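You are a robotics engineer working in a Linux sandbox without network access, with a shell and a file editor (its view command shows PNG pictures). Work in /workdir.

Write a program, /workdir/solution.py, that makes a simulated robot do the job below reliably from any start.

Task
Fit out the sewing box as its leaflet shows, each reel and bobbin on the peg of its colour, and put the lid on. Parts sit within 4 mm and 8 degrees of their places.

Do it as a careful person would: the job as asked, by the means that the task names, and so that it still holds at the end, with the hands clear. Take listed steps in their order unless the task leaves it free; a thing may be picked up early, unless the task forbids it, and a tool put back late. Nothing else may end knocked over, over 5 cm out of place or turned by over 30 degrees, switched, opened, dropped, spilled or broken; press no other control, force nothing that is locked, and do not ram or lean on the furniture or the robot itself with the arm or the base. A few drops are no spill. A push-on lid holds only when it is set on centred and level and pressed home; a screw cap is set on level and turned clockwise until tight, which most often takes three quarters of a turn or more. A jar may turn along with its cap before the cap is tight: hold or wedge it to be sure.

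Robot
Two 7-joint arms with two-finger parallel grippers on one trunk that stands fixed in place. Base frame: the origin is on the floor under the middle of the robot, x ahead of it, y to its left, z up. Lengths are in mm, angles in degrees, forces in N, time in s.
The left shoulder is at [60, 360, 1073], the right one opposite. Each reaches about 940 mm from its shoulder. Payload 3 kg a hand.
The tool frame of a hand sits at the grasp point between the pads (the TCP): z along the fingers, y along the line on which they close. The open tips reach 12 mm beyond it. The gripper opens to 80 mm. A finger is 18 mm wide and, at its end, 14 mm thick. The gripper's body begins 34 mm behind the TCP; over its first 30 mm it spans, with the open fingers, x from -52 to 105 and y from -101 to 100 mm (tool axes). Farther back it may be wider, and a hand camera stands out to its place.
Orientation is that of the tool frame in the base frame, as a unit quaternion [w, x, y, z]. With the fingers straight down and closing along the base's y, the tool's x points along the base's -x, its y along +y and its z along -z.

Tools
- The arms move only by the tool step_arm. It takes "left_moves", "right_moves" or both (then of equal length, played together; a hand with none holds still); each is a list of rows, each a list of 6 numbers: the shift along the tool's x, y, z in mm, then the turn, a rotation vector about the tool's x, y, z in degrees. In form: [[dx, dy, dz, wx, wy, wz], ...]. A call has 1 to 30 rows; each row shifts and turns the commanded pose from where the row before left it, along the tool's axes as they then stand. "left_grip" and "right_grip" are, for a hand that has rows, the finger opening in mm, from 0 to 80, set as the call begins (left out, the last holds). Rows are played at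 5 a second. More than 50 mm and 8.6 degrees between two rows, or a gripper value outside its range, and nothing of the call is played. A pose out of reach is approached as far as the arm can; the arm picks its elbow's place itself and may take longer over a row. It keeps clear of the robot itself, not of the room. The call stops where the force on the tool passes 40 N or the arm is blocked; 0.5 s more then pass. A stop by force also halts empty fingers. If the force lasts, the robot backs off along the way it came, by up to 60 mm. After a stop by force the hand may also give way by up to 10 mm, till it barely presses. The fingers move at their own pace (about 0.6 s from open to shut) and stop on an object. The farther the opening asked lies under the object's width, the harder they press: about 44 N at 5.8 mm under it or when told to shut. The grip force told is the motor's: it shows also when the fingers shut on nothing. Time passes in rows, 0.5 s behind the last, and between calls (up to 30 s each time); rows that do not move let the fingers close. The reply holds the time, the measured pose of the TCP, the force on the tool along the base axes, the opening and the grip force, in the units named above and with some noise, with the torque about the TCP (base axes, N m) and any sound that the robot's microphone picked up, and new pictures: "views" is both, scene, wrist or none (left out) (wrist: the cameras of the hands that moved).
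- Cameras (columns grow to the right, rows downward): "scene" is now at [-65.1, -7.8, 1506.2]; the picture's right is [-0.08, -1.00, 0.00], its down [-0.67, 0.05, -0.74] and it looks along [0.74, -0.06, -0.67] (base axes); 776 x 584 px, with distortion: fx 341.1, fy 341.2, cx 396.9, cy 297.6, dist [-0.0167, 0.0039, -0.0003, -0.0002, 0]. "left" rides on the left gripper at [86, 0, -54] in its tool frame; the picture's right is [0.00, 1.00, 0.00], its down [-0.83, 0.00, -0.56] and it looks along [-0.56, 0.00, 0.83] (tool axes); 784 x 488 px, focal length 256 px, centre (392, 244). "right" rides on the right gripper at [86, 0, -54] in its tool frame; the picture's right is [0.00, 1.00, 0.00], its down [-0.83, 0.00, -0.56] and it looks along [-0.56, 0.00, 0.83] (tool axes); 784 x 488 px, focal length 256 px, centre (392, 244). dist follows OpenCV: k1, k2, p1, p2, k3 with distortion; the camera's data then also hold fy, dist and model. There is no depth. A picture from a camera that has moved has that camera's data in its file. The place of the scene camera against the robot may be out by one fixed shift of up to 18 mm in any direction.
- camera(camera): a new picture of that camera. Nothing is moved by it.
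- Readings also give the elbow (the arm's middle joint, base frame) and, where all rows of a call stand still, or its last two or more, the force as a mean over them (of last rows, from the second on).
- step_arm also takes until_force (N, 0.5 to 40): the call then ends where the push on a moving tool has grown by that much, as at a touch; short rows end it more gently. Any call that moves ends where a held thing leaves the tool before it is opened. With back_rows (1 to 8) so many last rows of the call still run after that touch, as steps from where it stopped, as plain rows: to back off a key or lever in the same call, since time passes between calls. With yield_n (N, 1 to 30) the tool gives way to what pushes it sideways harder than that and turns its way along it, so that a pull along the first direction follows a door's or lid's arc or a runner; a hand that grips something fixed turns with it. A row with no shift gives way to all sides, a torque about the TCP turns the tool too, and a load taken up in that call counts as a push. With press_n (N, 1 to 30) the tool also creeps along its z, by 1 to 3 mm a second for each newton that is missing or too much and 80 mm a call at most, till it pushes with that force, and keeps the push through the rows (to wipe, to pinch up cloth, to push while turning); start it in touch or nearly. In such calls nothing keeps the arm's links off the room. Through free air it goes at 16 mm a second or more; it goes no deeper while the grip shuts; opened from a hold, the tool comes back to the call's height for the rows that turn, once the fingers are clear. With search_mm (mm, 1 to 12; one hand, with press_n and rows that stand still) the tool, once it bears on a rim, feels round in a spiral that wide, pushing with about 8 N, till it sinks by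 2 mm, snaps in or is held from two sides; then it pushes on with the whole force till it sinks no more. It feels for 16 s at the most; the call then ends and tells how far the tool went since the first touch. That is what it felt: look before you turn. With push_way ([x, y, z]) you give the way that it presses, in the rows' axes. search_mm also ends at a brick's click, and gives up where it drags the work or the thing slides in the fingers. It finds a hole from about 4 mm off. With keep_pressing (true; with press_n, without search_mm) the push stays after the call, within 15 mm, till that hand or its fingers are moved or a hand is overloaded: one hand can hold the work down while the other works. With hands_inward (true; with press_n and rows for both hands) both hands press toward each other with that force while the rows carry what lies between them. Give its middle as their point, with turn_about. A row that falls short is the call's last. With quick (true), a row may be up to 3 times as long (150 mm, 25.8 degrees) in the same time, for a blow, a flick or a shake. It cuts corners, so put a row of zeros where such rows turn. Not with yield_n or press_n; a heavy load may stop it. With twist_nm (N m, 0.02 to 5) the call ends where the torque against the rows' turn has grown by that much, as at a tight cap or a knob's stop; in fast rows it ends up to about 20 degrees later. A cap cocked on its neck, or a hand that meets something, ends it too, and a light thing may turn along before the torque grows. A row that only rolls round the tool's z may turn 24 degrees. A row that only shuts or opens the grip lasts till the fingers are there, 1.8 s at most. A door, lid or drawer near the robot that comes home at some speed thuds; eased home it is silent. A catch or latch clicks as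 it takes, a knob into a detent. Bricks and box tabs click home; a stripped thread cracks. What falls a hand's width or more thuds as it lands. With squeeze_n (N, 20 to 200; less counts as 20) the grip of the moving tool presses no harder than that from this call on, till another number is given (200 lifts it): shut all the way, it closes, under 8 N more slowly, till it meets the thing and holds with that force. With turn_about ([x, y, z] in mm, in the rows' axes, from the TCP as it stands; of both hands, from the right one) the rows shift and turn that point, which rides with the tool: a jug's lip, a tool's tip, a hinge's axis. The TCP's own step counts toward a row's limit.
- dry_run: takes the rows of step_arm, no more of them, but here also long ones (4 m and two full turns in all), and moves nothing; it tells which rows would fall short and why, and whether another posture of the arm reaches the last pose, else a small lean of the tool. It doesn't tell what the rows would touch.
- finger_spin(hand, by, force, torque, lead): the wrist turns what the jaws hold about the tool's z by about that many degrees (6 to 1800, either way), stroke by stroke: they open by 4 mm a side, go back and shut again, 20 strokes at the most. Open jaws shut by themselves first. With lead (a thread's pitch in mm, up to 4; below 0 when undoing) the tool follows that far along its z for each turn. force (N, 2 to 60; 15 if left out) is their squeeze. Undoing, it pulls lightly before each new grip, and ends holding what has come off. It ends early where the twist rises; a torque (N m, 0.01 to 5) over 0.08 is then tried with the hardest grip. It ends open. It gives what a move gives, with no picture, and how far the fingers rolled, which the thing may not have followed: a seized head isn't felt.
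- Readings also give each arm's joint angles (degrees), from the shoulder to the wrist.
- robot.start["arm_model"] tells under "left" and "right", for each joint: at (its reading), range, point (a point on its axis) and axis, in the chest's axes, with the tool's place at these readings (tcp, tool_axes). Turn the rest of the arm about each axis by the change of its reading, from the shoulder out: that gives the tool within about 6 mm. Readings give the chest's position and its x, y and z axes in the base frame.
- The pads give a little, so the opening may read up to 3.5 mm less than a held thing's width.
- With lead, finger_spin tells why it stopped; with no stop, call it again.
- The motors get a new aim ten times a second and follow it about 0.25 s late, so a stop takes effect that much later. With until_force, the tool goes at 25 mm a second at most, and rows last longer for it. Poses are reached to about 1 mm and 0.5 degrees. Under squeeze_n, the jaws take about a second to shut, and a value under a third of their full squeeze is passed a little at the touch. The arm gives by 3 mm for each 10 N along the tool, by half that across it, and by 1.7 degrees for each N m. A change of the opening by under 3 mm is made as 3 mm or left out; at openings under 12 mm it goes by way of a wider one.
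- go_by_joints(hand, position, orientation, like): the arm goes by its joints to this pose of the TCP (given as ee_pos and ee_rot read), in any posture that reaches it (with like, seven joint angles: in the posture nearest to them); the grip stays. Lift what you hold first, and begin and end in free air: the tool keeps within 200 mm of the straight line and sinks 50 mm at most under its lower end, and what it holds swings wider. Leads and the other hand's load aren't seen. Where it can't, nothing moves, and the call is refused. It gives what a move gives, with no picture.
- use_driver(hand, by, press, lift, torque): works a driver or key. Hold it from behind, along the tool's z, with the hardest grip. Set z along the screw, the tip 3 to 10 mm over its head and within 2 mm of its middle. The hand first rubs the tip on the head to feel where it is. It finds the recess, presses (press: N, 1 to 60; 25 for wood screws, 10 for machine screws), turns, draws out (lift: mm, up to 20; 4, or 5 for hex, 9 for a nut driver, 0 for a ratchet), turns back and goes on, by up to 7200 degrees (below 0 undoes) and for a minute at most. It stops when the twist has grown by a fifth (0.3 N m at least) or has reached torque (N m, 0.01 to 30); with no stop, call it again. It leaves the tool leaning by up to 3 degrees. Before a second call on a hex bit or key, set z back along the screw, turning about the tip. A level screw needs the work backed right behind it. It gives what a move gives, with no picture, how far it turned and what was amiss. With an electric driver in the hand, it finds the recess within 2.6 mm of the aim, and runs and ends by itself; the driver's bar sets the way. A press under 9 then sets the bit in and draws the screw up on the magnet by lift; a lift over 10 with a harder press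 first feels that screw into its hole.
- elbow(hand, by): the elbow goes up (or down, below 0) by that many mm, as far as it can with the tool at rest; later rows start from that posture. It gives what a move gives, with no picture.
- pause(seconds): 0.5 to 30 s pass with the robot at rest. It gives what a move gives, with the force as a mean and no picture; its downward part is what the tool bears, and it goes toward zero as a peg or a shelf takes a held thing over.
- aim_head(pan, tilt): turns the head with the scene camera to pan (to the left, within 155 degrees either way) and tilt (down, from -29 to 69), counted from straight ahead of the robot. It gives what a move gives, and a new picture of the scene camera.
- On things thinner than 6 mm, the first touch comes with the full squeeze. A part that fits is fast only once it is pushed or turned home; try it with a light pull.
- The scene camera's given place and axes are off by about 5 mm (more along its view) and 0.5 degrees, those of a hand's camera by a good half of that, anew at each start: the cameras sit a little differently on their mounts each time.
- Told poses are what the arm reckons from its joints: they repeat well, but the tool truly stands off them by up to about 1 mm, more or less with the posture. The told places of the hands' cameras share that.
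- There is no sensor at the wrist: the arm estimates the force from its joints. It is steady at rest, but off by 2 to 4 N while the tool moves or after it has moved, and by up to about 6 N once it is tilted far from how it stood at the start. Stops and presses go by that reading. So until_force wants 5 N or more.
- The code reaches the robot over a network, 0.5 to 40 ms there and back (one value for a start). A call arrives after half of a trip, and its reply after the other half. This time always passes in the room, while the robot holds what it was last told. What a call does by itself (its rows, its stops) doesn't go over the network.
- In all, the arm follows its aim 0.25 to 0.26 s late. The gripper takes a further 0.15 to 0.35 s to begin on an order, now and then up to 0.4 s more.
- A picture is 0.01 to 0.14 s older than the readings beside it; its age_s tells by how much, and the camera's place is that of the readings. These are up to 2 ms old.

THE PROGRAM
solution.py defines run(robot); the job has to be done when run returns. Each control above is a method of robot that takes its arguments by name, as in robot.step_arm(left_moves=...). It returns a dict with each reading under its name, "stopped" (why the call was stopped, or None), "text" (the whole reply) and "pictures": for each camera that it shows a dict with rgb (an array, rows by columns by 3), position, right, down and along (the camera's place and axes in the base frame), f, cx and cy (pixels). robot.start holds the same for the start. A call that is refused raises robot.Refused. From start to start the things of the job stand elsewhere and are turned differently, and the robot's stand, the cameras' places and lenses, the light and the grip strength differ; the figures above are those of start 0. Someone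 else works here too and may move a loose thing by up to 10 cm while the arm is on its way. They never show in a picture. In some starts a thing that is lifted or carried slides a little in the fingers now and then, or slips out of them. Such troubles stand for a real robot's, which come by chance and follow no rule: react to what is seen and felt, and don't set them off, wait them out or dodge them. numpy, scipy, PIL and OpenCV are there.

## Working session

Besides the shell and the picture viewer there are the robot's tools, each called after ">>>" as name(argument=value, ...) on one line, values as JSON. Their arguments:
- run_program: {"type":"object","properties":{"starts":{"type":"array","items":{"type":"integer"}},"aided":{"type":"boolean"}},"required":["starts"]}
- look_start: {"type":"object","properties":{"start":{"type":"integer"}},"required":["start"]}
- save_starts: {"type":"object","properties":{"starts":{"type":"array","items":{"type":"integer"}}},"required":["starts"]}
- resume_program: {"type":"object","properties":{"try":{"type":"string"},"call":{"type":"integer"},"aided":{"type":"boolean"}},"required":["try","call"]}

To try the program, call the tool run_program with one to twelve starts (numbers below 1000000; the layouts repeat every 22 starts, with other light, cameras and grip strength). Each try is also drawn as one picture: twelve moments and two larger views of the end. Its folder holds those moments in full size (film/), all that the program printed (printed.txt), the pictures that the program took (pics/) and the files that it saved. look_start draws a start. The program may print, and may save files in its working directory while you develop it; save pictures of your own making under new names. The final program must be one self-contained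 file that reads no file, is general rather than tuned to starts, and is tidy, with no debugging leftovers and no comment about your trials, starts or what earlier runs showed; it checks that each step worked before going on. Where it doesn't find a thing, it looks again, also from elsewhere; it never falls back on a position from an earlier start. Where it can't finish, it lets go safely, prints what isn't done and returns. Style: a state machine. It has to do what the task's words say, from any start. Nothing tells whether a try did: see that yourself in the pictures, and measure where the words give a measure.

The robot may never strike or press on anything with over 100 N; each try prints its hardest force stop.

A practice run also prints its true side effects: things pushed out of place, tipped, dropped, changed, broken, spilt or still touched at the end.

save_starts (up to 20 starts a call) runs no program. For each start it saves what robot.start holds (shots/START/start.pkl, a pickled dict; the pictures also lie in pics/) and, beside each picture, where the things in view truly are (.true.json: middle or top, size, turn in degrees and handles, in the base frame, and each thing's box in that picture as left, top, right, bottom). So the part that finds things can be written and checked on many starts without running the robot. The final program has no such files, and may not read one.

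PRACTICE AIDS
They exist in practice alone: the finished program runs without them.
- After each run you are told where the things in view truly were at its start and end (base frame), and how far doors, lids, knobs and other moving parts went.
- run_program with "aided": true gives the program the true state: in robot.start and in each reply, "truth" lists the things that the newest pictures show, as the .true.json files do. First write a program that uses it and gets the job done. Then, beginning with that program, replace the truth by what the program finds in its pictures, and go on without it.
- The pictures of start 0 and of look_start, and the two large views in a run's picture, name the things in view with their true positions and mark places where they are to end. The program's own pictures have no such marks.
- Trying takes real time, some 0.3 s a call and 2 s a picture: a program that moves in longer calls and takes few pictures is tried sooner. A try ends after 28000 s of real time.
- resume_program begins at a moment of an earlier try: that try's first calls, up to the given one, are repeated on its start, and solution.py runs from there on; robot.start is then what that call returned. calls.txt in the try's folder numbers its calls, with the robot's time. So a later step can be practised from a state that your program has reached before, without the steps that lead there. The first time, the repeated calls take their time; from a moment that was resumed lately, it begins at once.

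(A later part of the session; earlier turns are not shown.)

```bash
cd /workdir; cat src/p3*.py src/p4*.py
```

```text
# ---------------------------------------------------------------- seeing

class View:
    """A picture with the pose of its camera, in colours against the white of the table."""

    def __init__(self, picture, camera, hand):
        self.camera, self.hand, self.memo = camera, hand, {}
        self.focal, self.middle = picture['f'], np.array([picture['cx'], picture['cy']]) - 0.5
        rgb = picture['rgb'].astype(np.float32)
        self.size = np.array(rgb.shape[1::-1])
        rays = self.rays(np.mgrid[:self.size[1]:6, :self.size[0]:6][::-1].reshape(2, -1).T)
        ground = rgb[::6, ::6].reshape(-1, 3)[rays[:, 2] < -0.3]
        white = np.ones(3)
        for tolerance in (0.4, 0.15, 0.08):
            level = ground / white
            plain = ground[np.ptp(level, axis=1) < tolerance * level.mean(1)]
            if len(plain) > 30:
                white = np.median(plain[plain.sum(1) >= np.median(plain.sum(1))], axis=0)
        self.image = rgb / np.maximum(white, 60).astype(np.float32)

    def project(self, points):
        seen = apply(inverse(self.camera), points)
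        depth = np.maximum(seen[..., 2:], 1e-3)
        return seen[..., :2] / depth * self.focal + self.middle

    def rays(self, pixels):
        rays = np.c_[(pixels - self.middle) / self.focal, np.ones(len(pixels))] @ self.camera[:3, :3].T
        return rays / norm(rays)[:, None]

    def shows(self, pixels, border=3):
        return ((pixels > border) & (pixels < self.size - 1 - border)).all(-1)

    def colours(self, pixels, image=None):
        """The picture's values at a two-dimensional array of pixels."""
        grid = np.clip(pixels, -1e4, 1e4).astype(np.float32)
        return cv2.remap(self.image if image is None else image, grid[..., 0], grid[..., 1], cv2.INTER_LINEAR,
                         borderMode=cv2.BORDER_REPLICATE)

    def cast(self, pixels, things):
        """At each pixel the stuff of the foremost solid of the things, its number (-1: the table) and its range."""
        rays, stuff = self.rays(pixels), []
        foremost, reach = np.full(len(rays), -1), np.full(len(rays), np.inf)
        for thing in things:
            eye, local = apply(inverse(thing.pose), self.camera[:3, 3]), rays @ thing.pose[:3, :3]
            for solid in thing.solids:
                if solid.stuff != 'body' and (solid.stuff != 'glass' or thing is things[0]):
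                    t = solid.hit(eye, local)
                    foremost[t < reach] = len(stuff)
                    reach = np.minimum(t, reach)
                    stuff.append(solid.stuff)
        return np.array([*stuff, 'table'])[foremost], foremost, reach

    def beside(self, thing, others):
        return [other for other in (self.hand, *others) if other.name != thing.name]


class Outline:
    """Points on the visible outline of a thing's solids in one view, with the colour step expected across each."""

    def __init__(self, view, thing, others, spacing=3.0):
        self.view = view
        eye = apply(inverse(thing.pose), view.camera[:3, 3])
        points, ways, owners = [], [], []
        for index, solid in enumerate(s for s in thing.solids if s.stuff != 'body'):
            a, b = solid.outline(eye)
            run = np.r_[0, np.cumsum(norm(b - a) * view.focal / np.maximum(norm((a + b) / 2 - eye), 50))]
            at = np.arange(spacing / 2, run[-1], spacing)
            edge = np.searchsorted(run, at) - 1
            points.append(a[edge] + (b - a)[edge] * ((at - run[edge]) / np.diff(run)[edge])[:, None])
            ways.append(np.c_[(b - a)[edge] / norm(b - a)[edge, None], solid.centre - points[-1]])
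            owners.append(np.full(len(at), index))
        points, ways, owners = apply(thing.pose, np.vstack(points)), np.vstack(ways), np.concatenate(owners)
        pixels = view.project(points)
        keep = view.shows(pixels)
        points, ways, owners, pixels = points[keep], ways[keep], owners[keep], pixels[keep]
        along = view.project(points + 0.1 * ways[:, :3] @ thing.pose[:3, :3].T) - pixels
        inward = view.project(points + 0.01 * ways[:, 3:] @ thing.pose[:3, :3].T) - pixels
        normals = along[:, ::-1] * (1, -1) / (norm(along)[:, None] + 1e-12)
        normals *= np.where((normals * inward).sum(1) > 0, -1, 1)[:, None]

        sides = view.cast(np.vstack([pixels - 0.8 * normals, pixels + 0.8 * normals]), [thing, *view.beside(thing, others)])
        stuff, foremost, reach = (side.reshape(2, -1) for side in sides)
        hidden = (foremost[1] > owners.max(initial=0)) & (reach[1] < norm(points - view.camera[:3, 3]) - 5)
        keep = (foremost[0] == owners) & (stuff[0] != stuff[1]) & ~hidden
        self.points, self.pixels, self.normals = points[keep], pixels[keep], normals[keep]
        self.stuff = stuff[:, keep]
        self.gauges = np.array([gauge(*pair) for pair in self.stuff.T]).reshape(-1, 3)

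    def __len__(self):
        return len(self.points)

    def steps(self, offsets):
        """The colour step found at these offsets along each normal, as a share of the expected one."""
        lines = self.pixels[:, None] + offsets[:, None] * self.normals[:, None]
        inner, outer = (self.view.colours(lines + s * self.normals[:, None]) for s in (-1, 1))
        light = (inner + outer).mean((1, 2)) / [np.mean(STUFF[a]) + np.mean(STUFF[b]) for a, b in self.stuff.T]
        jump = (inner - outer) / np.clip(light, 0.6, 1.3)[:, None, None]
        steps = np.einsum('nsc,nc->ns', jump, self.gauges)
        unsigned = (self.stuff[0] == 'finger') & (self.stuff[1] != 'pad')
        steps[unsigned] = norm(jump[unsigned]) / 0.4
        return steps

    def rates(self, motions):
        """How far each point moves along its normal, in pixels, for each of these small motions."""
        return np.array([((self.view.project(apply(T, self.points)) - self.pixels) * self.normals).sum(1)
                         for T in motions]).T


@functools.cache
def gauge(inner, outer):
    """The weights of red, green and blue that best tell two stuffs apart, whatever their shading."""
    a, b = np.array(STUFF[inner]), np.array(STUFF[outer])
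    weights = np.linalg.solve(0.004 * np.eye(3) + 0.04 * (np.outer(a, a) + np.outer(b, b)), a - b)
    return weights / (weights @ (a - b))


STEP = 0.5            # pixels between the samples across an edge
SMALL = 0.01          # the share of a freedom by which its effect is tried


def best_motion(outlines, motions, span):
    """The amounts of the given small motions (each of its own scale) that bring the outlines onto edges.

    Searches about span scales wide, narrowing a cloud of guesses on ever sharper edges, then fits to a
    fraction of a pixel. Gives the amounts and the share of the outline that lies on an edge.
    """
    rates = np.vstack([outline.rates(motions) for outline in outlines]) / SMALL
    reach = int(min(60, 3 + 1.5 * span * np.percentile(norm(rates), 80)) / STEP)
    offsets = np.arange(-reach, reach + 1) * STEP
    steps = np.vstack([outline.steps(offsets) for outline in outlines])
    rows = np.arange(len(steps))
    strength = np.tanh(2 * np.maximum(steps, 0)) ** 2
    amounts, spread = np.zeros(rates.shape[1]), np.eye(rates.shape[1]) * span ** 2
    dice = np.random.default_rng(0)
    for _ in range(8):
        blur = 0.25 * np.median(np.sqrt(np.einsum('ni,ij,nj->n', rates, spread, rates)))
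        if blur < 0.15:
            break
        soft = ndimage.gaussian_filter1d(strength, blur / STEP, axis=1, mode='constant')
        guesses = np.vstack([amounts, dice.multivariate_normal(amounts, spread, 400)])
        some = rows[::len(rows) // 700 + 1]
        index = np.clip(np.rint(guesses @ rates[some].T / STEP).astype(int) + reach, 0, 2 * reach)
        best = guesses[np.argsort(-soft[some, index].sum(1))[:30]]
        amounts, spread = best[:8].mean(0), 0.15 * spread + 0.85 * np.cov(best.T).reshape(spread.shape)
    for window in (2.0, 1.5, 1.0, 1.0):
        expected = rates @ amounts
        peak = np.clip((np.maximum(steps, 0) * np.exp(-0.5 * ((offsets - expected[:, None]) / (1.5 * window)) ** 2))
                       .argmax(1), 2, 2 * reach - 2)
        for _ in range(2):
            peak = np.clip(peak + np.array([steps[rows, peak + k] for k in (-1, 0, 1)]).argmax(0) - 1, 2, 2 * reach - 2)
        low, mid, high = (steps[rows, peak + k] for k in (-2, 0, 2))
        found = offsets[peak] + np.clip(STEP * (high - low) / np.maximum(2 * mid - low - high, 1e-3), -0.5, 0.5)
        weight = strength[rows, peak] / (1 + ((found - expected) / (0.6 * window)) ** 2) ** 2
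        normal = rates.T @ (rates * weight[:, None]) / 4
        amounts = np.linalg.solve(normal + np.eye(len(amounts)), rates.T @ (weight * found) / 4)
    miss = found - rates @ amounts
    return amounts, np.mean((np.abs(miss) < 1.3) & (mid > 0.2))


def fit(thing, views, others, freedoms, span=1.0, pivot=None):
    """Moves the thing within its freedoms (rows of shift and turn) till its outline matches the views.

    Gives the share of the outline that is seen, 0 if too little of it is in view.
    """
    freedoms, support = np.array(freedoms, float), 0.0
    for width in (span, 0.25 * span, 0.0):
        outlines = [o for o in (Outline(view, thing, others) for view in views) if len(o)]
        if sum(map(len, outlines)) < 12:
            return 0.0
        about = thing.place if pivot is None else pivot
        motions = [screw(SMALL * freedom, about) for freedom in freedoms]
        amounts, support = best_motion(outlines, motions, width)
        thing.pose = screw(amounts @ freedoms, about) @ thing.pose
    return support


def presence(thing, views, others, rivals=()):
    """Of the pixels that would differ with the rivals in the thing's stead, the share that shows the thing."""
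    votes = []
    for view in views:
        corners = view.project(thing.corners())
        low, high = np.clip([corners.min(0), corners.max(0)], 0, view.size - 1)
        pixels = np.stack(np.meshgrid(*np.linspace(low, high, 44).T), -1).reshape(-1, 2)
        own, rival = (view.cast(pixels, [*scene, *view.beside(thing, others)])[0] for scene in ([thing], rivals))
        differ = (own != rival) & (own != 'glass') & (rival != 'glass')
        votes += [gauge(a, b) @ (colour - np.add(STUFF[a], STUFF[b]) / 2) > 0
                  for colour, a, b in zip(view.colours(pixels[None])[0, differ], own[differ], rival[differ])]
    return (sum(votes) + 2) / (len(votes) + 4)


# ---------------------------------------------------------------- finding things

CELL, CORNER, CELLS = 2.5, np.array([440.0, -640.0]), (256, 500)


def hue_and_saturation(rgb):
    a, b = (2 * rgb[..., 0] - rgb[..., 1] - rgb[..., 2]) / 6 ** 0.5, (rgb[..., 1] - rgb[..., 2]) / 2 ** 0.5
    return np.degrees(np.arctan2(b, a)), np.hypot(a, b) / (rgb.mean(-1) + 0.02)


def likeness(view, stuff):
    """For each pixel, how well its colour suits the stuff."""
    if stuff not in view.memo:
        if 'hue' not in view.memo:
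            view.memo['hue'] = hue_and_saturation(cv2.GaussianBlur(view.image, (0, 0), 0.7))
        hue, saturation = view.memo['hue']
        own_hue, own_saturation = map(float, hue_and_saturation(np.array(STUFF[stuff])))
        if own_saturation < 0.05:
            misfit = (saturation / 0.08) ** 4 + (np.maximum(0.5 - view.image[..., 1], 0) / 0.08) ** 2
        else:
            misfit = ((wrap(hue - own_hue) / (5 + 1.5 / own_saturation)) ** 2
                      + (np.log(saturation / own_saturation + 1e-3) / 0.4) ** 2)
        view.memo[stuff] = (255 * np.exp(-0.5 * misfit)).astype(np.uint8)
    return view.memo[stuff]


def unhidden(view):
    """The pixels that the hand leaves free."""
    if 'free' not in view.memo:
        free = np.full(view.size[::-1], 255, np.uint8)
        for solid in view.hand.solids:
            if solid.stuff != 'body':
                corners = view.project(apply(view.hand.pose, solid.corners))
                cv2.fillConvexPoly(free, cv2.convexHull(corners.astype(np.int32)), 0)
        free[-20:] = 0
        view.memo['free'] = cv2.erode(free, np.ones((5, 5)))
    return view.memo['free']


def plan_view(views, stuff, height):
    """A map of the level plane at this height: how much the views agree that the stuff is there."""
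    total, weights = np.zeros(CELLS, np.float32), np.zeros(CELLS, np.float32)
    column, row = np.meshgrid(np.arange(CELLS[1], dtype=np.float32), np.arange(CELLS[0], dtype=np.float32))
    for view in views:
        seen = inverse(view.camera)[:3] @ [[0, CELL, CORNER[0]], [CELL, 0, CORNER[1]], [0, 0, height], [0, 0, 1]]
        lens = np.array([[view.focal, 0, view.middle[0]], [0, view.focal, view.middle[1]], [0, 0, 1]])
        like, free = (cv2.warpPerspective(image, lens @ seen, CELLS[::-1], flags=cv2.WARP_INVERSE_MAP + 1)
                      for image in (likeness(view, stuff), unhidden(view)))
        x, y, depth = (float(a) * column + float(b) * row + float(c) for a, b, c in seen)
        weight = (free == 255) * (depth > 20) / (x * x + y * y + depth * depth + 200.0 ** 2)
        total += weight * like
        weights += weight
    return total / np.maximum(weights, 1e-12) / 255


def stencils(thing, rest):
    """Level cuts through the larger solids of a thing at rest: their stuff, their height, and their shape
    less its surround."""
    size = int(max(norm(apply(rest, solid.corners)[:, :2]).max() for solid in thing.solids) / CELL) + 8
    grid = np.mgrid[-size:size + 1, -size:size + 1].transpose(1, 2, 0) * CELL + 0.01
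    layers = {}
    for solid in thing.solids:
        heights = apply(rest, solid.corners)[:, 2]
        for share in (0.2, 0.8) if np.ptp(heights) > 9 else (0.8,):
            level = heights.min() + share * np.ptp(heights)
            cut = solid.distance(apply(inverse(rest), np.dstack([grid, np.full(grid.shape[:2], level)]))) < 0
            if solid.stuff in thing.marks and cut.sum() * CELL ** 2 > 100:
                key = (solid.stuff, round(level / 3) * 3)
                layers[key] = layers.get(key, False) | cut
    for (stuff, level), mask in layers.items():
        mask = mask.astype(np.uint8)
        ring = cv2.dilate(mask, np.ones((9, 9))) - cv2.dilate(mask, np.ones((3, 3)))
        yield stuff, level, (mask / mask.sum() - ring / ring.sum()).astype(np.float32)


def guesses(thing, views, rest):
    """The poses where the colours suit the thing as it rests on a level surface, each with how well they do."""
    on_end = thing.round and abs(rest[2, 2]) > 0.99
    yaws = [0] if on_end else np.arange(0, 360 if thing.sided else 180, min(600 / thing.size.max(), 15))
    best, best_yaw = np.full(CELLS, -1.0, np.float32), np.zeros(CELLS)
    layers = [(plan_view(views, stuff, level), stencil) for stuff, level, stencil in stencils(thing, rest)]
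    for yaw in yaws:
        score = 0
        for plan, stencil in layers:
            middle = (len(stencil) - 1) / 2
            stencil = cv2.warpAffine(stencil, cv2.getRotationMatrix2D((middle, middle), float(yaw), 1), stencil.shape)
            score += cv2.filter2D(plan, -1, stencil, borderType=cv2.BORDER_CONSTANT) / len(layers)
        best_yaw[score > best] = yaw
        best = np.maximum(best, score)
    peaks = np.argwhere((best == cv2.dilate(best, np.ones((9, 9)))) & (best > 0.08))
    peaks = peaks[np.argsort(-best[tuple(peaks.T)])[:30]]
    return [(best[tuple(peak)], pose(*(CORNER + CELL * peak), 0, best_yaw[tuple(peak)]) @ rest) for peak in peaks]


def gap(points, things):
    """The least distance from the points to the things' solids; below 0 inside them."""
    least = np.inf
    for thing in things:
        local = apply(inverse(thing.pose), points)
        for solid in thing.solids:
            near = local[norm(local - solid.centre) < solid.radius + min(max(least, 0), 40)]
            if len(near):
                least = min(least, solid.distance(near).min())
    return least


def overlaps(thing, others):
    core = np.array([solid.centre + 0.5 * (corner - solid.centre) for solid in thing.solids for corner in solid.corners])
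    return gap(apply(thing.pose, core), [other for other in others if other is not thing]) < 0.5


def nearest_views(views, point, count=4):
    def free(view):
        pixel = view.project(point)
        return view.shows(pixel, 8) and unhidden(view)[int(pixel[1]), int(pixel[0])]
    return sorted(filter(free, views), key=lambda view: norm(view.camera[:3, 3] - point))[:count]


def borne(thing, others, table):
    """Tells whether the table or one of the others is just under the thing."""
    points = apply(pose(z=-2) @ thing.pose, thing.skin)
    lowest = points[:, 2].min()
    return lowest < table + 2 or gap(points[points[:, 2] < lowest + 3], others) < 1


def right_way_round(thing, views, others):
    """Of the poses in which the thing takes up the same room, the one that the views bear out."""
    best = thing
    for axis in thing.pose[:3, :3].T:
        rival = thing.at(screw([0, 0, 0, *180 * axis], thing.place) @ thing.pose)
        if not thing.upright or rival.upright and not thing.round:
            fit(rival, views, others, rival.freedoms(0.7))
            if presence(rival, views, others, [best]) > 0.55:
                best = rival
    return best.pose


def search(thing, views, others, table, levels=(0,), turns=(0,)):
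    """Looks in all of the views for the thing, lying at one of these turns on one of these levels over the table.

    Gives how well it is seen at the best place, from 0 to 1, and its pose there.
    """
    rests = [thing.rest(turn, table + level) for level in levels for turn in turns]
    hunches = sorted((guess for rest in rests for guess in guesses(thing, views, rest)), key=first)[::-1]
    trials = (thing.at(at) for _, at in hunches)
    best = (0.0, thing)
    for count, trial in enumerate(t for t in trials if not overlaps(t, others) and borne(t, others, table)):
        if count >= len(turns) * (3 if best[0] > 0.7 else 10):
            break
        near = nearest_views(views, trial.place)
        score = (fit(trial, near, others, trial.freedoms(5)) + presence(trial, near, others)) / 2 - 0.03 * (not trial.upright)
        if score > best[0] and not overlaps(trial, others):
            best = (score, trial)
    score, trial = best
    return score, right_way_round(trial, nearest_views(views, trial.place), others) if score else None


def tab_heading(tape, views):
    """The turn about the tape measure's axis from where its tab is thought to be to where it is seen."""
    turns = np.arange(-180, 180, 2)
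    outward = -np.c_[np.cos(np.radians(turns)), np.sin(np.radians(turns)), np.zeros(len(turns))]
    points = apply(tape.pose, 26.5 * outward[:, None] + [(0, 0, z) for z in (8, 10, 12)])
    total, weights = np.zeros(len(turns)), np.full(len(turns), 0.05)
    for view in views:
        pixels, toward = view.project(points), view.camera[:3, 3] - points[:, 1]
        facing = (toward * (outward @ tape.pose[:3, :3].T)).sum(1) / norm(toward)
        weight = np.maximum(facing - 0.3, 0) * (view.colours(pixels, unhidden(view)).min(1) == 255) * view.shows(pixels[:, 1])
        total += weight * np.clip(1 - hue_and_saturation(view.colours(pixels))[1] / 0.4, 0, 1).mean(1)
        weights += weight
    grey = ndimage.gaussian_filter1d(total / weights, 3, mode='wrap')
    return turns[grey.argmax()] if grey.max() > 0.25 else 0
```

```bash
cd /workdir; cat src/p5*.py src/p6*.py
```

```text
# ---------------------------------------------------------------- the arms

DOWN = np.diag([-1.0, 1.0, -1.0, 1.0])
STILL = [0.0] * 6
REACH = 716.0
POSTURE = [0.0, 15.0, 0.0, 120.0, 0.0, 55.0, 0.0]


def tool_pose(point, yaw, tilt):
    """The fingers point down and lean by the tilt toward the heading yaw; a positive tilt lowers the camera."""
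    return pose(*point, yaw) @ screw([0, 0, 0, 0, -tilt, 0]) @ DOWN


def angles_of(tools):
    """The yaw and the tilt of tool poses."""
    across, way = tools[..., :3, 1], tools[..., :3, 2]
    return (np.degrees(np.arctan2(-across[..., 0], across[..., 1])),
            np.degrees(np.arctan2(way[..., 0] * across[..., 1] - way[..., 1] * across[..., 0], -way[..., 2])))


def raised(T, height):
    return pose(z=height) @ T


def camera_pose(picture):
    T = np.eye(4)
    T[:3, :3] = Rotation.from_matrix(np.array([picture['right'], picture['down'], picture['along']]).T).as_matrix()
    T[:3, 3] = picture['position']
    return T


class Hindered(Exception):
    """Something has stopped the arm on its way."""


class Arm:
    """An arm with its camera. In the offering poses its fingers lie level, one over the other."""

    def __init__(self, robot, side):
        self.robot, self.side, self.sign = robot, side, 1 if side == 'left' else -1
        self.shoulder = np.array([60.0, 360.0 * self.sign, 1073.0])
        self.home = tool_pose((650, 430 * self.sign, 1020), 0, 0)
        self.offers = [pose(620, 0, 1000, -57 * self.sign) @ screw([0, 0, 0, 0, 90, 0]) @ pose(yaw=s) for s in (90, -90)]
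        self.read(robot.start)
        self.aim = self.pose.copy()
        self.mount = self.told_mount = inverse(self.pose) @ camera_pose(robot.start['pictures'][side])

    def read(self, reply):
        self.pose = pose(*reply[self.side + '_ee_pos'])
        self.pose[:3, :3] = Rotation.from_quat(np.roll(reply[self.side + '_ee_rot'], -1)).as_matrix()
        self.opening, self.joints = reply[self.side + '_opening'], reply[self.side + '_joint angles']
        self.stopped, self.short = reply.get('stopped'), 'out of reach' in reply['text']

    def stretch(self, tools):
        """How far from the shoulder the wrist has to go."""
        way = tools[..., :3, 2]
        wrist = tools[..., :3, 3] - 207 * way - self.shoulder
        along = (wrist * way).sum(-1)
        return np.hypot(along, np.sqrt(norm(wrist) ** 2 - along ** 2) - 88)

    def bearing(self, points):
        offset = points - self.shoulder
        return np.degrees(np.arctan2(offset[..., 1], offset[..., 0]))

    def twist(self, tools):
        """How far the last joint has to stand from the middle of its range."""
        return wrap(angles_of(tools)[0] - self.bearing(tools[..., :3, 3]) + 45 * self.sign)

    def strain(self, tools):
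        """The cost of holding these poses; infinite where the arm cannot."""
        stretch, twist = self.stretch(tools), np.abs(self.twist(tools))
        return np.where((stretch < REACH) & (twist < 145), np.maximum(stretch - 695, 0) ** 2 / 70 + twist / 200, np.inf)

    def drawn_in(self, tool, stretch=REACH - 8):
        """The pose moved toward the shoulder as far as it takes to need no more than this stretch."""
        while self.stretch(tool) > stretch:
            tool = pose(*0.005 * (self.shoulder - tool[:3, 3])[:2]) @ tool
        return tool

    def path(self, goal):
        """Poses from here to the goal that stay within reach and turn the wrist the way it can go."""
        ends = np.array([self.pose, goal])
        points, tilts, twists = ends[:, :3, 3], angles_of(ends)[1], self.twist(ends)
        count = int(max(norm(points[1] - points[0]) / 20, np.ptp(tilts) / 5, np.ptp(twists) / 5)) + 1
        poses = []
        for share in np.arange(1, count) / count:
            point, tilt, twist = (a + share * (b - a) for a, b in (points, tilts, twists))
            tool = tool_pose(point, twist + self.bearing(point) - 45 * self.sign, tilt)
            poses.append(self.drawn_in(tool, max(REACH - 8, *self.stretch(ends))))
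        return np.array([self.pose, *poses, goal])

    def step(self, rows, opening=None, **options):
        options[self.side + '_moves'] = rows
        if opening is not None:
            options[self.side + '_grip'] = float(np.clip(opening, 0, 80))
        reply = self.robot.step_arm(**options)
        self.read(reply)
        for row in rows:
            self.aim = self.aim @ screw(row)
        miss = inverse(self.aim) @ self.pose
        trust = 1.0 if self.stopped or self.short else 0.25
        self.aim = self.aim @ screw(trust * np.r_[miss[:3, 3], rotation_of(miss)])
        return reply

    def follow(self, poses, stride=25.0, **options):
        """Goes through the poses in straight lines. Tells whether nothing stopped the arm."""
        rows, at = [], self.aim
        for goal in poses:
            turn, shift = rotation_of(inverse(at) @ goal), goal[:3, 3] - at[:3, 3]
            count = int(max(norm(shift) / stride, norm(turn) / 7)) + 1
            for k in range(count):
                axes = (at @ screw([0, 0, 0, *(turn * k / count)]))[:3, :3]
                rows.append((np.r_[shift @ axes, turn] / count).tolist())
            at = goal
        rows.append(STILL)
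        for first in range(0, len(rows), 30):
            self.step(rows[first:first + 30], **options)
            if self.stopped:
                return False
        if self.short and norm(self.pose[:3, 3] - at[:3, 3]) > 3:
            raise Hindered
        return True

    def swing(self, goal):
        """Goes by the joints to the goal, in a posture far from their limits. Tells whether it got there."""
        orientation = np.roll(Rotation.from_matrix(goal[:3, :3]).as_quat(), 1)
        with contextlib.suppress(self.robot.Refused):
            self.read(self.robot.go_by_joints(hand=self.side, position=goal[:3, 3].tolist(),
                                              orientation=orientation.tolist(), like=POSTURE))
            self.aim = self.pose.copy()
        return norm(self.pose[:3, 3] - goal[:3, 3]) < 5

    def hand(self, name='hand'):
        return Thing(name, hand_solids(round(self.opening)), self.pose.copy())

    def grip(self, opening, **options):
        self.step([STILL] * 6, opening, **options)

    def look(self):
        picture = self.step([STILL], views='wrist')['pictures'][self.side]
        self.pose[:3, :3] = camera_pose(picture)[:3, :3] @ self.told_mount[:3, :3].T
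        return View(picture, self.pose @ self.mount, self.hand())

    def calibrate(self, views):
        """Finds how the camera sits on the hand from the open fingers in its views, and corrects these."""
        hand = Thing('hand', hand_solids(80), pose(z=5000))
        copies = [copy.copy(view) for view in views]
        for view in copies:
            view.camera, view.hand = hand.pose @ self.mount, hand
        if fit(hand, copies, [], np.diag([3, 3, 3, 0.2, 0.2, 0.2]), 1.5, copies[0].camera[:3, 3]) > 0.3:
            self.mount = inverse(hand.pose) @ copies[0].camera
        for view in views:
            view.camera = view.hand.pose @ self.mount


# ---------------------------------------------------------------- choosing grips

@dataclasses.dataclass
class Step:
    """A step of the leaflet: where the part belongs and how it may be held."""
    receiver: str
    seat: np.ndarray          # the part's pose on the receiver
    entry: float              # how far over its seat the part meets the receiver
    fall: float               # how far over its seat it may be let go
    width: float              # between the fingers
    heights: tuple            # of the grip over the part's foot, the best first
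    symmetry: int = 10        # the least turn that leaves the part as it was
    headings: tuple = (0,)    # of the hand on the part
    offsets: tuple = (0,)     # of the grip along the part
    lead: tuple = ()          # the way in, as shifts and turns from the seat in the receiver's axes
    soft: bool = False
    press: float = 0.0        # the force that sends it home
    lying: np.ndarray = None  # for a grip on the part as it lies flat: its pose on the level at the origin

    def holds(self, part):
        """The tool poses in the part's frame, and what each costs. A toppled part may be taken from any side."""
        sides, heights, tilts = (0,), self.heights, range(-45, 31, 5)
        if not part.upright and self.lying is None:
            sides, tilts = (0, -4.5, 4.5, -7, 7, -9.5, 9.5), range(-180, 180, 5)
            if part.round:
                heights = sorted(np.arange(4, part.size[2] - 2, 4), key=lambda z: abs(z - 0.65 * part.size[2]))
        spots = list(itertools.product(sides, self.offsets, heights, self.headings))
        costs = [0.5 * abs(x) + 0.08 * abs(y) + 0.3 * abs(z - heights[0]) for x, y, z, _ in spots]
        frames = np.array([pose(0, y, z, yaw) @ pose(x) for x, y, z, yaw in spots])
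        holds = frames[:, None] @ np.array([tool_pose((0, 0, 0), 0, tilt) for tilt in tilts])
        if self.lying is not None:
            holds = inverse(self.lying) @ holds
        return holds.reshape(-1, 4, 4), np.repeat(costs, len(tilts))

    def variants(self, T):
        return np.array([T @ pose(yaw=yaw) for yaw in range(0, 360, self.symmetry)])


def leaflet():
    """The steps in their order. A close fit is led in with one end low and clear, then drawn up to that wall."""
    anyhow, along, depth = tuple(range(0, 360, 10)), (90, -90), LIP_TOP - FLOOR
    divider_lead = ((2, 0, 30), (2, 0, 24), (-0.7, 0, 24), (-0.7, 0, 7))
    rack_lead = ((-3, 2.5, 33, 1.5), (-3, 2.5, 26.5, 1.5), (0.6, -1.2, 26.5, 1.5), (0.6, -1.2, 20, 1.5), (0, 0, 16))
    lid_lead = ((3.5, 3.5, 11, -1, 1.7), (3.5, 3.5, 5.7, -1, 1.7), (-1.5, -1.5, 5.7, -1, 1.7), (-1, -1, 2))
    steps = {'long divider': Step('box', pose(CROSS_X, 0, FLOOR), depth, 0, 5, (22, 25), 180, along,
                                  tuple(range(-90, 91, 15)))}
    for name, y in (('first short divider', GROOVE_Y), ('second short divider', -GROOVE_Y)):
        steps[name] = Step('box', pose(-19.7, y, FLOOR, 90), depth, 0, 5, (22, 25), 360, along,
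                           (-20, -10, 0, 10, 20), divider_lead)
    steps['rack'] = Step('box', pose(RACK_X, 0, FLOOR), depth, 0, 16, (53, 57), 360, anyhow, lead=rack_lead)
    for colour, y in PEGS.items():
        steps[colour + ' reel'] = Step('rack', pose(0, y, BOARD), 52, 28, 24, (28, 32, 36))
    for colour, y in PEGS.items():
        steps[colour + ' bobbin'] = Step('rack', pose(0, y, BOARD + 36), 16, 7.5, 19.5, (14, 15.5, 17))
    steps['needle case'] = Step('rack', pose(0, -POST_Y, BOARD - SOCKET), SOCKET, 3.5, 16, (42, 47, 52))
    steps['thimble'] = Step('rack', pose(0, POST_Y, 28), 13, 9, 18, (15, 17, 19))
    steps['pincushion'] = Step('box', pose(-26.5, 77, FLOOR), depth, 20, 53, (28, 31), soft=True)
    steps['tape measure'] = Step('box', pose(-26.5, 0, FLOOR), depth, 20, 52, (24, 21), 360, anyhow)
    steps['button tin'] = Step('box', pose(-26.5, -77, FLOOR), depth, 20, 54, (29, 26))
    steps['lid'] = Step('box', pose(0, 0, WALL_TOP), 5, 0, 23, (71, 74), 360, anyhow, lead=lid_lead, press=20)
    return steps


def edge_grips(divider):
    """Ways to take a divider that lies flat by its edges."""
    lying, end = divider.rest(-90 * np.sign(divider.pose[2, 0]), 0), min(divider.size[1] / 2 - 9, 40)
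    return [Step('', None, 0, 0, 22, (13.7, 14.7, 15.7), 360, (heading,), (offset,), lying=lying)
            for heading in (90, -90) for offset in (end, -end)]


MAP = tuple(int(cells * CELL) for cells in CELLS)
MARGINS = {2: 9.0, 4: 2.5, 7: 0.0}      # room around the hand, and what it costs to have no more
SLACKS = (10, 5)                        # how much wider than a part the fingers open


@functools.cache
def hand_skin(opening):
    """Points on the hand in the tool frame, its body taken a little larger than it is."""
    points = np.vstack([solid.skin(4.0) for solid in hand_solids(opening)[:-1]])
    points[points[:, 2] < -30, 2] += 3
    return thinned(points, 3.0)


def paint(heights, corners, value):
    outline = cv2.convexHull(np.rint((corners[:, 1::-1] - CORNER[::-1]) * 16).astype(np.int32))
    cv2.fillConvexPoly(heights, outline, value, shift=4)


def ground_map(corners, table):
    """A map, in cells of 1 mm, of the height that the hand keeps to: the table among the job's things, higher
    around them, where other things may lie, and a steep bank behind them, where the leaflet stands."""
    outside = np.ones(MAP, np.uint8)
    paint(outside, corners, 0)
    bank = 2.5 * (cv2.distanceTransform(outside, cv2.DIST_L2, 5) - 32)
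    behind = np.minimum.accumulate(outside, axis=0) == 0
    behind[:int(np.percentile(corners[:, 0], 90) - CORNER[0])] = False
    return (table + 1.5 + np.clip(bank, 0, np.where(behind, 250, 30))).astype(np.float32)


def relief(things, ground, margin):
    """A map of the height that just clears the ground and all things within the margin."""
    heights = np.zeros_like(ground)
    hulls = [apply(thing.pose, solid.corners) for thing in things for solid in thing.solids]
    for corners in sorted(hulls, key=lambda corners: corners[:, 2].max()):
        paint(heights, corners, float(corners[:, 2].max() + 3.5))
    return np.maximum(ground, cv2.dilate(heights, cv2.getStructuringElement(cv2.MORPH_ELLIPSE, (2 * margin + 1,) * 2)))


def rise_needed(heights, tools, points):
    """How much higher than each of the tool poses the points ride clear of a relief."""
    rises, points = np.zeros(len(tools)), np.c_[points, np.ones(len(points))].T.astype(np.float32)
    for first in range(0, len(tools), 200):
        x, y, z = (pose(*-CORNER) @ tools[first:first + 200])[:, :3].astype(np.float32).transpose(1, 0, 2) @ points
        rises[first:first + 200] = (cv2.remap(heights, y, x, cv2.INTER_NEAREST, None, cv2.BORDER_REPLICATE) - z).max(1)
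    return rises


def rate_poses(tools, arms, reliefs, points, fall=0.0):
    """For tool poses reached from above: the cost for each arm, and how far short of each the hand has to stop."""
    flat = tools.reshape(-1, 4, 4)
    roll = np.abs(flat[:, 2, 1])
    strains = np.array([arm.strain(flat) for arm in arms]) + ((angles_of(flat)[1] + 8) / 31) ** 2 + 30 * roll
    costs, rises = np.full(len(flat), np.inf), np.zeros(len(flat))
    left = np.flatnonzero(np.isfinite(strains.min(0)) & (roll < 0.2) & (flat[:, 2, 2] < -0.33))
    left = left[rise_needed(reliefs[min(reliefs)], flat[left], points[::19]) <= fall]
    for margin, heights in reliefs.items():
        rise = np.maximum(rise_needed(heights, flat[left], points), 0)
        left, rise = left[rise <= fall], rise[rise <= fall]
        cost = MARGINS[margin] + 0.25 * rise
        better = cost < costs[left]
        costs[left[better]], rises[left[better]] = cost[better], rise[better]
    return (strains + costs).reshape(len(arms), *tools.shape[:-2]), rises.reshape(tools.shape[:-2])


@dataclasses.dataclass
class Plan:
    cost: float
    arm: Arm
    start: np.ndarray         # the part's pose now and where it is to go, each turned to suit the grip
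    goal: np.ndarray
    hold: np.ndarray          # the tool's pose in the part's frame
    opening: int
    fall: float


def plan_move(part, step, goal, fall, others, arms, ground):
    """The cheapest way to take the part and set it at the goal with a hand clear of all else, or None."""
    holds, hold_costs = step.holds(part)
    starts, goals = step.variants(part.pose), step.variants(goal)
    reliefs = {margin: relief(others, ground, margin) for margin in MARGINS}
    own = relief([part], ground, 0)
    around = {margin: np.maximum(heights, own) for margin, heights in reliefs.items()}
    for opening in (round(step.width + slack) for slack in SLACKS):
        pick_costs, _ = rate_poses(starts[:, None] @ holds, arms, around, hand_skin(opening))
        usable = np.flatnonzero(np.isfinite(pick_costs.min((0, 1))))
        place_costs, rises = rate_poses(goals[:, None] @ holds[usable], arms, reliefs, hand_skin(opening), fall)
        totals = pick_costs[..., usable].min(1) + place_costs.min(1) + hold_costs[usable]
        if np.isfinite(totals.min(initial=np.inf)):
            arm, k = np.unravel_index(totals.argmin(), totals.shape)
            start, end = pick_costs[arm, :, usable[k]].argmin(), place_costs[arm, :, k].argmin()
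            return Plan(totals[arm, k], arms[arm], starts[start], goals[end], holds[usable[k]], opening, rises[end, k])
    return None


def free_spots(part, rest, others, ground, wish):
    """Poses for the part, lying as the rest tells, on bare table: those with room and near the wished place first."""
    points = thinned(apply(rest, part.skin) * (1, 1, 0), 4.0) + (0, 0, ground.min())
    spots = np.array([pose(*(wish[:2] + way)) for way in itertools.product(range(-60, 121, 10), range(-250, 251, 10))])
    costs = np.full(len(spots), np.inf)
    edge = cv2.dilate(ground, np.ones((61, 61)))
    for margin, cost in ((6, 200), (15, 100), (35, 0)):
        costs[rise_needed(relief(others, edge, margin), spots, points) < 1] = cost
    costs += norm(spots[:, :2, 3] - wish[:2])
    while np.isfinite(costs.min()):
        spot = spots[costs.argmin()]
        yield spot @ rest
        costs[norm(spots[:, :2, 3] - spot[:2, 3]) < 40] = np.inf
```

```bash
cd /workdir; sed -n 1,290p src/p7*.py
```

```text
# ---------------------------------------------------------------- the job

TABLE_GUESS = 740.0
SURVEY = ((645, 280, 965, 0), (765, 330, 925, 0), (700, 340, 925, -45), (703, 68, 925, -15))
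SECOND_SURVEY = ((620, 130, 940, 30), (760, 180, 900, -10), (680, 450, 920, 15), (560, 200, 900, -20))
CLOSE_SURVEY = ((-20, 70, -25), (40, 0, 0), (-20, -70, 25))
SEARCH_ORDER = ('box', 'lid', 'rack', 'holder', 'button tin', 'tape measure', 'pincushion', 'needle case',
                *(colour + ' reel' for colour in PEGS), 'thimble', *(colour + ' bobbin' for colour in PEGS))
SEEN = 0.42           # the share of its outline that shows a thing to be where it is expected
FOUND = 0.56          # how well a thing has to be seen where it is not expected
SEATED = 3.3          # how far a part may be from its place
LEVELS = (FLOOR, FLOOR + BOARD, WALL_TOP, LIP_TOP)
DRAW_LIMIT = 42.0     # how far the box may be drawn toward the robot
NUDGES = ((0, 0), (1, 0), (-1, 0), (0, 1), (0, -1))
TRIES = 10


class Slipped(Exception):
    """The part has left the fingers."""


class Job:
    """The state machine: each state is a method that gives the next state."""

    def __init__(self, robot):
        self.arms = [Arm(robot, 'left'), Arm(robot, 'right')]
        self.models = {name: Thing(name, solids) for name, solids in catalogue().items()}
        self.steps = leaflet()
        self.things, self.fitted, self.lifted, self.tries = {}, [], set(), collections.Counter()
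        self.table, self.ground = TABLE_GUESS, np.full(MAP, TABLE_GUESS + 80, np.float32)
        self.box_start = self.extent = None
        self.arm = self.part = self.step = self.plan = self.receiver = self.seat = None
        self.hold = self.sight = self.held_shape = self.offered = None
        self.levels = []

    # ------------------------------------------------------------ what is where

    def others(self, *things):
        names = [thing.name for thing in things]
        return [thing for name, thing in self.things.items() if name not in names]

    def assembly(self):
        return [self.things[name] for name in ('box', *self.fitted)]

    def seat_of(self, part):
        step = self.steps[part.name]
        return self.things[step.receiver].pose @ step.seat

    def map_ground(self):
        corners = np.vstack([thing.corners() for thing in self.others()])
        self.extent = corners if self.extent is None else np.vstack([self.extent, corners])
        self.ground = ground_map(self.extent, self.table)

    def room_to_draw(self):
        """How far the box can still be drawn toward the robot, and the thing that it then comes up to."""
        box, loose = self.things['box'], self.others(*self.assembly())
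        left = int(DRAW_LIMIT - norm((box.place - self.box_start)[:2]))
        for distance in range(left):
            points = apply(pose(-distance - 1) @ box.pose, box.skin)
            points = points[points[:, 0] < points[:, 0].min() + 15]
            for thing in loose:
                if gap(points, [thing]) < 6:
                    return distance, thing
        return max(left, 0), None

    def plan_for(self, part, goal, fall=0.0):
        return plan_move(part, self.steps[part.name], goal, fall, self.others(part), self.arms, self.ground)

    def plan_fitting(self, part):
        return self.plan_for(part, self.seat_of(part), self.steps[part.name].fall)

    def plan_taking(self, part, giver):
        """How the other hand can take the part from the giver's and fit it."""
        takers = [arm for arm in self.arms if arm.side != giver.name]
        return plan_move(part, self.steps[part.name], self.seat_of(part), 0, self.others(part, giver) + [giver],
                         takers, self.ground)

    def turnovers(self, part):
        """The ways for one hand to hold a flat divider up on its edge for the other: cost, grip and plan."""
        for arm, step in itertools.product(self.arms, edge_grips(part)):
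            plan = plan_move(part, step, part.pose, 0, self.others(part), [arm], self.ground)
            if plan:
                offer = max(arm.offers, key=lambda tool: (tool @ inverse(plan.hold))[2, 2])
                plan.goal = offer @ inverse(plan.hold)
                taking = self.plan_taking(part.at(plan.goal), Thing(arm.side, hand_solids(22), offer))
                if taking:
                    yield plan.cost + taking.cost, step, plan

    def spots_for(self, part, turn, yaw, count):
        """Free places in front of the box for the part, turned over and round by these angles."""
        drawn_box = self.things['box'].at(self.things['box'].pose.copy())
        drawn_box.pose[0, 3] = self.box_start[0] - DRAW_LIMIT
        spots = free_spots(part, pose(yaw=yaw) @ part.rest(turn, self.table), self.others(part) + [drawn_box],
                           self.ground, apply(drawn_box.pose, (-130, 0, 0)))
        return list(itertools.islice(spots, count))

    def relays(self, part):
        """Places on the table from where the part is nearer to being fitted: upright, else on its side."""
        for spot in self.spots_for(part, 0, yaw_of(part.pose), 4):
            if self.plan_fitting(part.at(spot)):
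                yield spot
        if not part.upright:
            upright = self.spots_for(part, 0, 0, 1)
            for yaw in range(0, 360, 45):
                for spot in self.spots_for(part, 90, yaw, 2):
                    if any(self.plan_for(part.at(spot), goal) for goal in upright) or self.plan_fitting(part.at(spot)):
                        yield spot

    # ------------------------------------------------------------ moving

    def holding(self):
        return 0.6 * self.step.width - 1 < self.arm.opening < self.step.width + 4

    def mind_part(self):
        if self.hold is not None:
            self.part.pose = self.arm.pose @ inverse(self.hold)
            if not self.holding():
                raise Slipped

    def move(self, *poses, **options):
        """Tells whether nothing stopped the arm."""
        free = self.arm.follow(poses, **options)
        self.mind_part()
        return free

    def use(self, arm):
        """Sends the arm last used home, if another is to work or if its shoulder has wound up."""
        if self.arm and (self.arm is not arm or max(abs(self.arm.joints[0]), abs(self.arm.joints[2])) > 100):
            self.travel(self.arm.home, 80)
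            self.arm.swing(self.arm.home)
        self.arm = arm

    def travel(self, goal, opening=None):
        """Goes up, over whatever stands in the way, and down to the goal."""
        arm = self.arm
        path, points = arm.path(goal), hand_skin(round(max(arm.opening, opening or 0)))
        if self.hold is None:
            heights = relief(self.others(), np.maximum(self.ground, self.table + 40), 15) + 15
        else:
            heights = relief(self.others(self.part), self.ground, 15) + 10
            points = np.vstack([points, apply(inverse(self.hold), thinned(self.part.skin, 5))])
        levels = ndimage.maximum_filter1d(path[:, 2, 3] + rise_needed(heights, path, points), 5)
        levels = np.minimum(np.maximum.accumulate(levels), np.maximum.accumulate(levels[::-1])[::-1])
        path[:, 2, 3] = np.maximum(path[:, 2, 3], levels)
        if not ((path[0, 2, 3] < arm.pose[2, 3] + 1 or self.move(path[0], stride=15))
                and self.move(*path[1:], opening=opening)
                and (path[-1, 2, 3] < goal[2, 3] + 1 or self.move(goal, until_force=12))):
            raise Hindered

    def tool_at(self, x, y, z, roll=0, pitch=0):
        """The tool pose that holds the part this far from where it is to go, in the receiver's axes."""
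        base, seat = (self.receiver.pose, self.seat) if self.receiver else (np.eye(4), self.plan.goal)
        return base @ screw([x, y, z, roll, pitch, 0], seat[:3, 3]) @ seat @ self.hold

    def entry(self):
        return self.step.entry if self.receiver else 8.0

    # ------------------------------------------------------------ looking

    def look(self):
        view = self.arm.look()
        self.mind_part()
        return view

    def look_around(self, arm, viewpoints):
        self.use(arm)
        views = []
        for x, y, z, yaw in viewpoints:
            self.travel(arm.drawn_in(tool_pose((x, y * arm.sign, z), yaw * arm.sign, 0)), 80)
            views.append(self.look())
        return views

    def place(self, thing, at):
        """Takes note of where a thing is, and with a part of the box of all that is in it."""
        change = at @ inverse(thing.pose)
        for moved in self.assembly() if thing in self.assembly() else [thing]:
            moved.pose = change @ moved.pose

    def locate(self, thing, views, shift, rise=0.0):
        """Corrects where a thing is, looking wider if it matches poorly. Tells whether it is seen."""
        drift = self.things['box'].pose[2, 3] - self.table if thing in self.assembly() else 0
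        near, far = (thing.at(raised(thing.pose, -drift)) for _ in range(2))
        best = (fit(near, views, self.others(), thing.freedoms(shift, rise)), near)
        if best[0] < 0.65:
            best = max(best, (fit(far, views, self.others(), thing.freedoms(5, rise)) - 0.08, far), key=first)
        seen = best[0] > SEEN and presence(best[1], views, self.others()) > 0.4
        if seen:
            self.place(thing, best[1].pose)
        if seen and thing.name == 'box':
            self.levels.append(thing.pose[2, 3])
            self.table = np.median(self.levels)
        return seen

    def locate_box(self, thing, views):
        """Locates the box or the rack in it, however far the box has been moved. Tells whether it is seen."""
        box = self.things['box']
        if self.locate(thing, views, 2, 1) or presence(thing, views, self.others()) > 0.6:
            return True
        score, at = search(box, views, self.others(*self.assembly()), self.table)
        if score > FOUND:
            self.place(box, at @ pose(yaw=180 * (abs(yaw_of(inverse(at) @ box.pose)) > 90)))
        return score > FOUND

    def sits(self, part, views):
        """Tells whether the part is seen at its place. The lid hides the box, but is only down if it is on."""
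        step = self.steps[part.name]
        if not step.press:
            self.locate(self.things[step.receiver], views, 1, 1)
        trial = part.at(self.seat_of(part))
        seated = trial.place
        support = fit(trial, views, self.others(), part.freedoms(1.5, 1.5, min(120 / part.size.max(), 2)))
        if support < 0.35 or presence(trial, views, self.others()) < 0.58:
            return False
        if step.press:
            return trial.pose[2, 3] < self.table + step.seat[2, 3] + 1.9
        return norm(trial.place - seated) < SEATED and lean_of(trial.pose) < 6

    def enter(self, name, at, views):
        """Takes note of a thing that has been found."""
        thing = self.things[name] = self.models[name].at(at)
        near = nearest_views(views, thing.place)
        if name == 'box':
            fit(thing, near, [], thing.freedoms(2, 4))
            self.table = thing.pose[2, 3]
        elif name == 'lid' and abs(yaw_of(at)) > 90:
            thing.pose = at @ pose(yaw=180)
        elif name == 'tape measure':
            thing.pose = at @ pose(yaw=tab_heading(thing, near))
        elif name == 'holder':
            thing.solids = holder_solids(False)
            for divider, x in SLOTS.items():
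                self.things[divider] = self.models[divider].at(at @ pose(x, 0, SLOT_FLOOR))

    def find_all(self, views):
        """Searches the views for all things, standing on the table. Gives the names of those that are not found."""
        self.things = {}
        for name in SEARCH_ORDER:
            score, at = search(self.models[name], views, self.others(), self.table)
            if score > FOUND:
                self.enter(name, at, views)
        return [name for name in SEARCH_ORDER if name not in self.things]

    def find_again(self, name, views):
        """Searches the views for a part, lying any way on the table or in the box, or caught over its place."""
        part, others = self.things[name], self.others(self.things[name])
        best = search(part, views, others, self.table, turns=part.turns)
        if best[0] < 0.75:
            best = max(best, search(part, views, others, self.table, LEVELS, part.turns), key=first)
        if best[0] < 0.75:
            caught = [raised(self.seat_of(part), height) for height in np.linspace(0, self.steps[name].entry, 5)]
            for at in [at for at in (best[1], part.pose, *caught) if at is not None]:
                trial = part.at(at)
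                near = nearest_views(views, trial.place)
                support = fit(trial, near, others, part.freedoms(4, 4, min(500 / part.size.max(), 12)), 1.5)
                best = max(best, ((support + presence(trial, near, others)) / 2 - 0.08, trial.pose), key=first)
        if best[0] > FOUND:
            self.enter(name, best[1], views)
        return best[0] > FOUND

    def sight_in_hand(self, view, start, scale=1.0):
        """Fits the held part to the view, beginning at this pose. Gives the share of its outline that is seen,
        and its pose in the tool frame."""
        tool, across, trial = self.arm.pose, self.arm.pose[:3, 1], self.held_shape.at(start)
        along, spin = np.cross(across, (0, 0, 1)), 0.0 if trial.round and trial.upright else 0.5
        freedoms = np.array([(0, 0, 1.5, 0, 0, 0), (*0.4 * along, 0, 0, 0), (*0.3 * across, 0, 0, 0),
                             (0, 0, 0, *1.5 * across), (0, 0, 0, *0.4 * along), (0, 0, 0, 0, 0, spin)])
        return fit(trial, [view], self.others(), scale * freedoms, 1.5, tool[:3, 3]), inverse(tool) @ trial.pose

    def follow_slide(self, view):
        """Takes note of how the part has moved between the fingers, if it clearly has."""
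        tool, (support, before) = self.arm.pose, self.sight
        unmoved = self.sight_in_hand(view, tool @ before, 0.05)[0]
        if unmoved < 0.85 * support:
            swing = min(1500 / norm(self.part.corners() - tool[:3, 3]).max(), 20)
            slides = [screw([0, 0, -sink, *angle * tool[:3, 1]], tool[:3, 3])
                      for sink in (0, 4, 8) for angle in np.linspace(-swing, swing, 7)]
            best = max((self.sight_in_hand(view, slide @ tool @ before) for slide in slides), key=first)
            if best[0] > max(unmoved + 0.15, 0.6 * support):
                self.hold, self.sight = self.hold @ before @ inverse(best[1]), best
                self.mind_part()

    # ------------------------------------------------------------ states

    def survey(self):
        for self.arm in self.arms:
            self.arm.swing(self.arm.home)
            self.travel(self.arm.home, 80)
        self.arm, views = None, []
```

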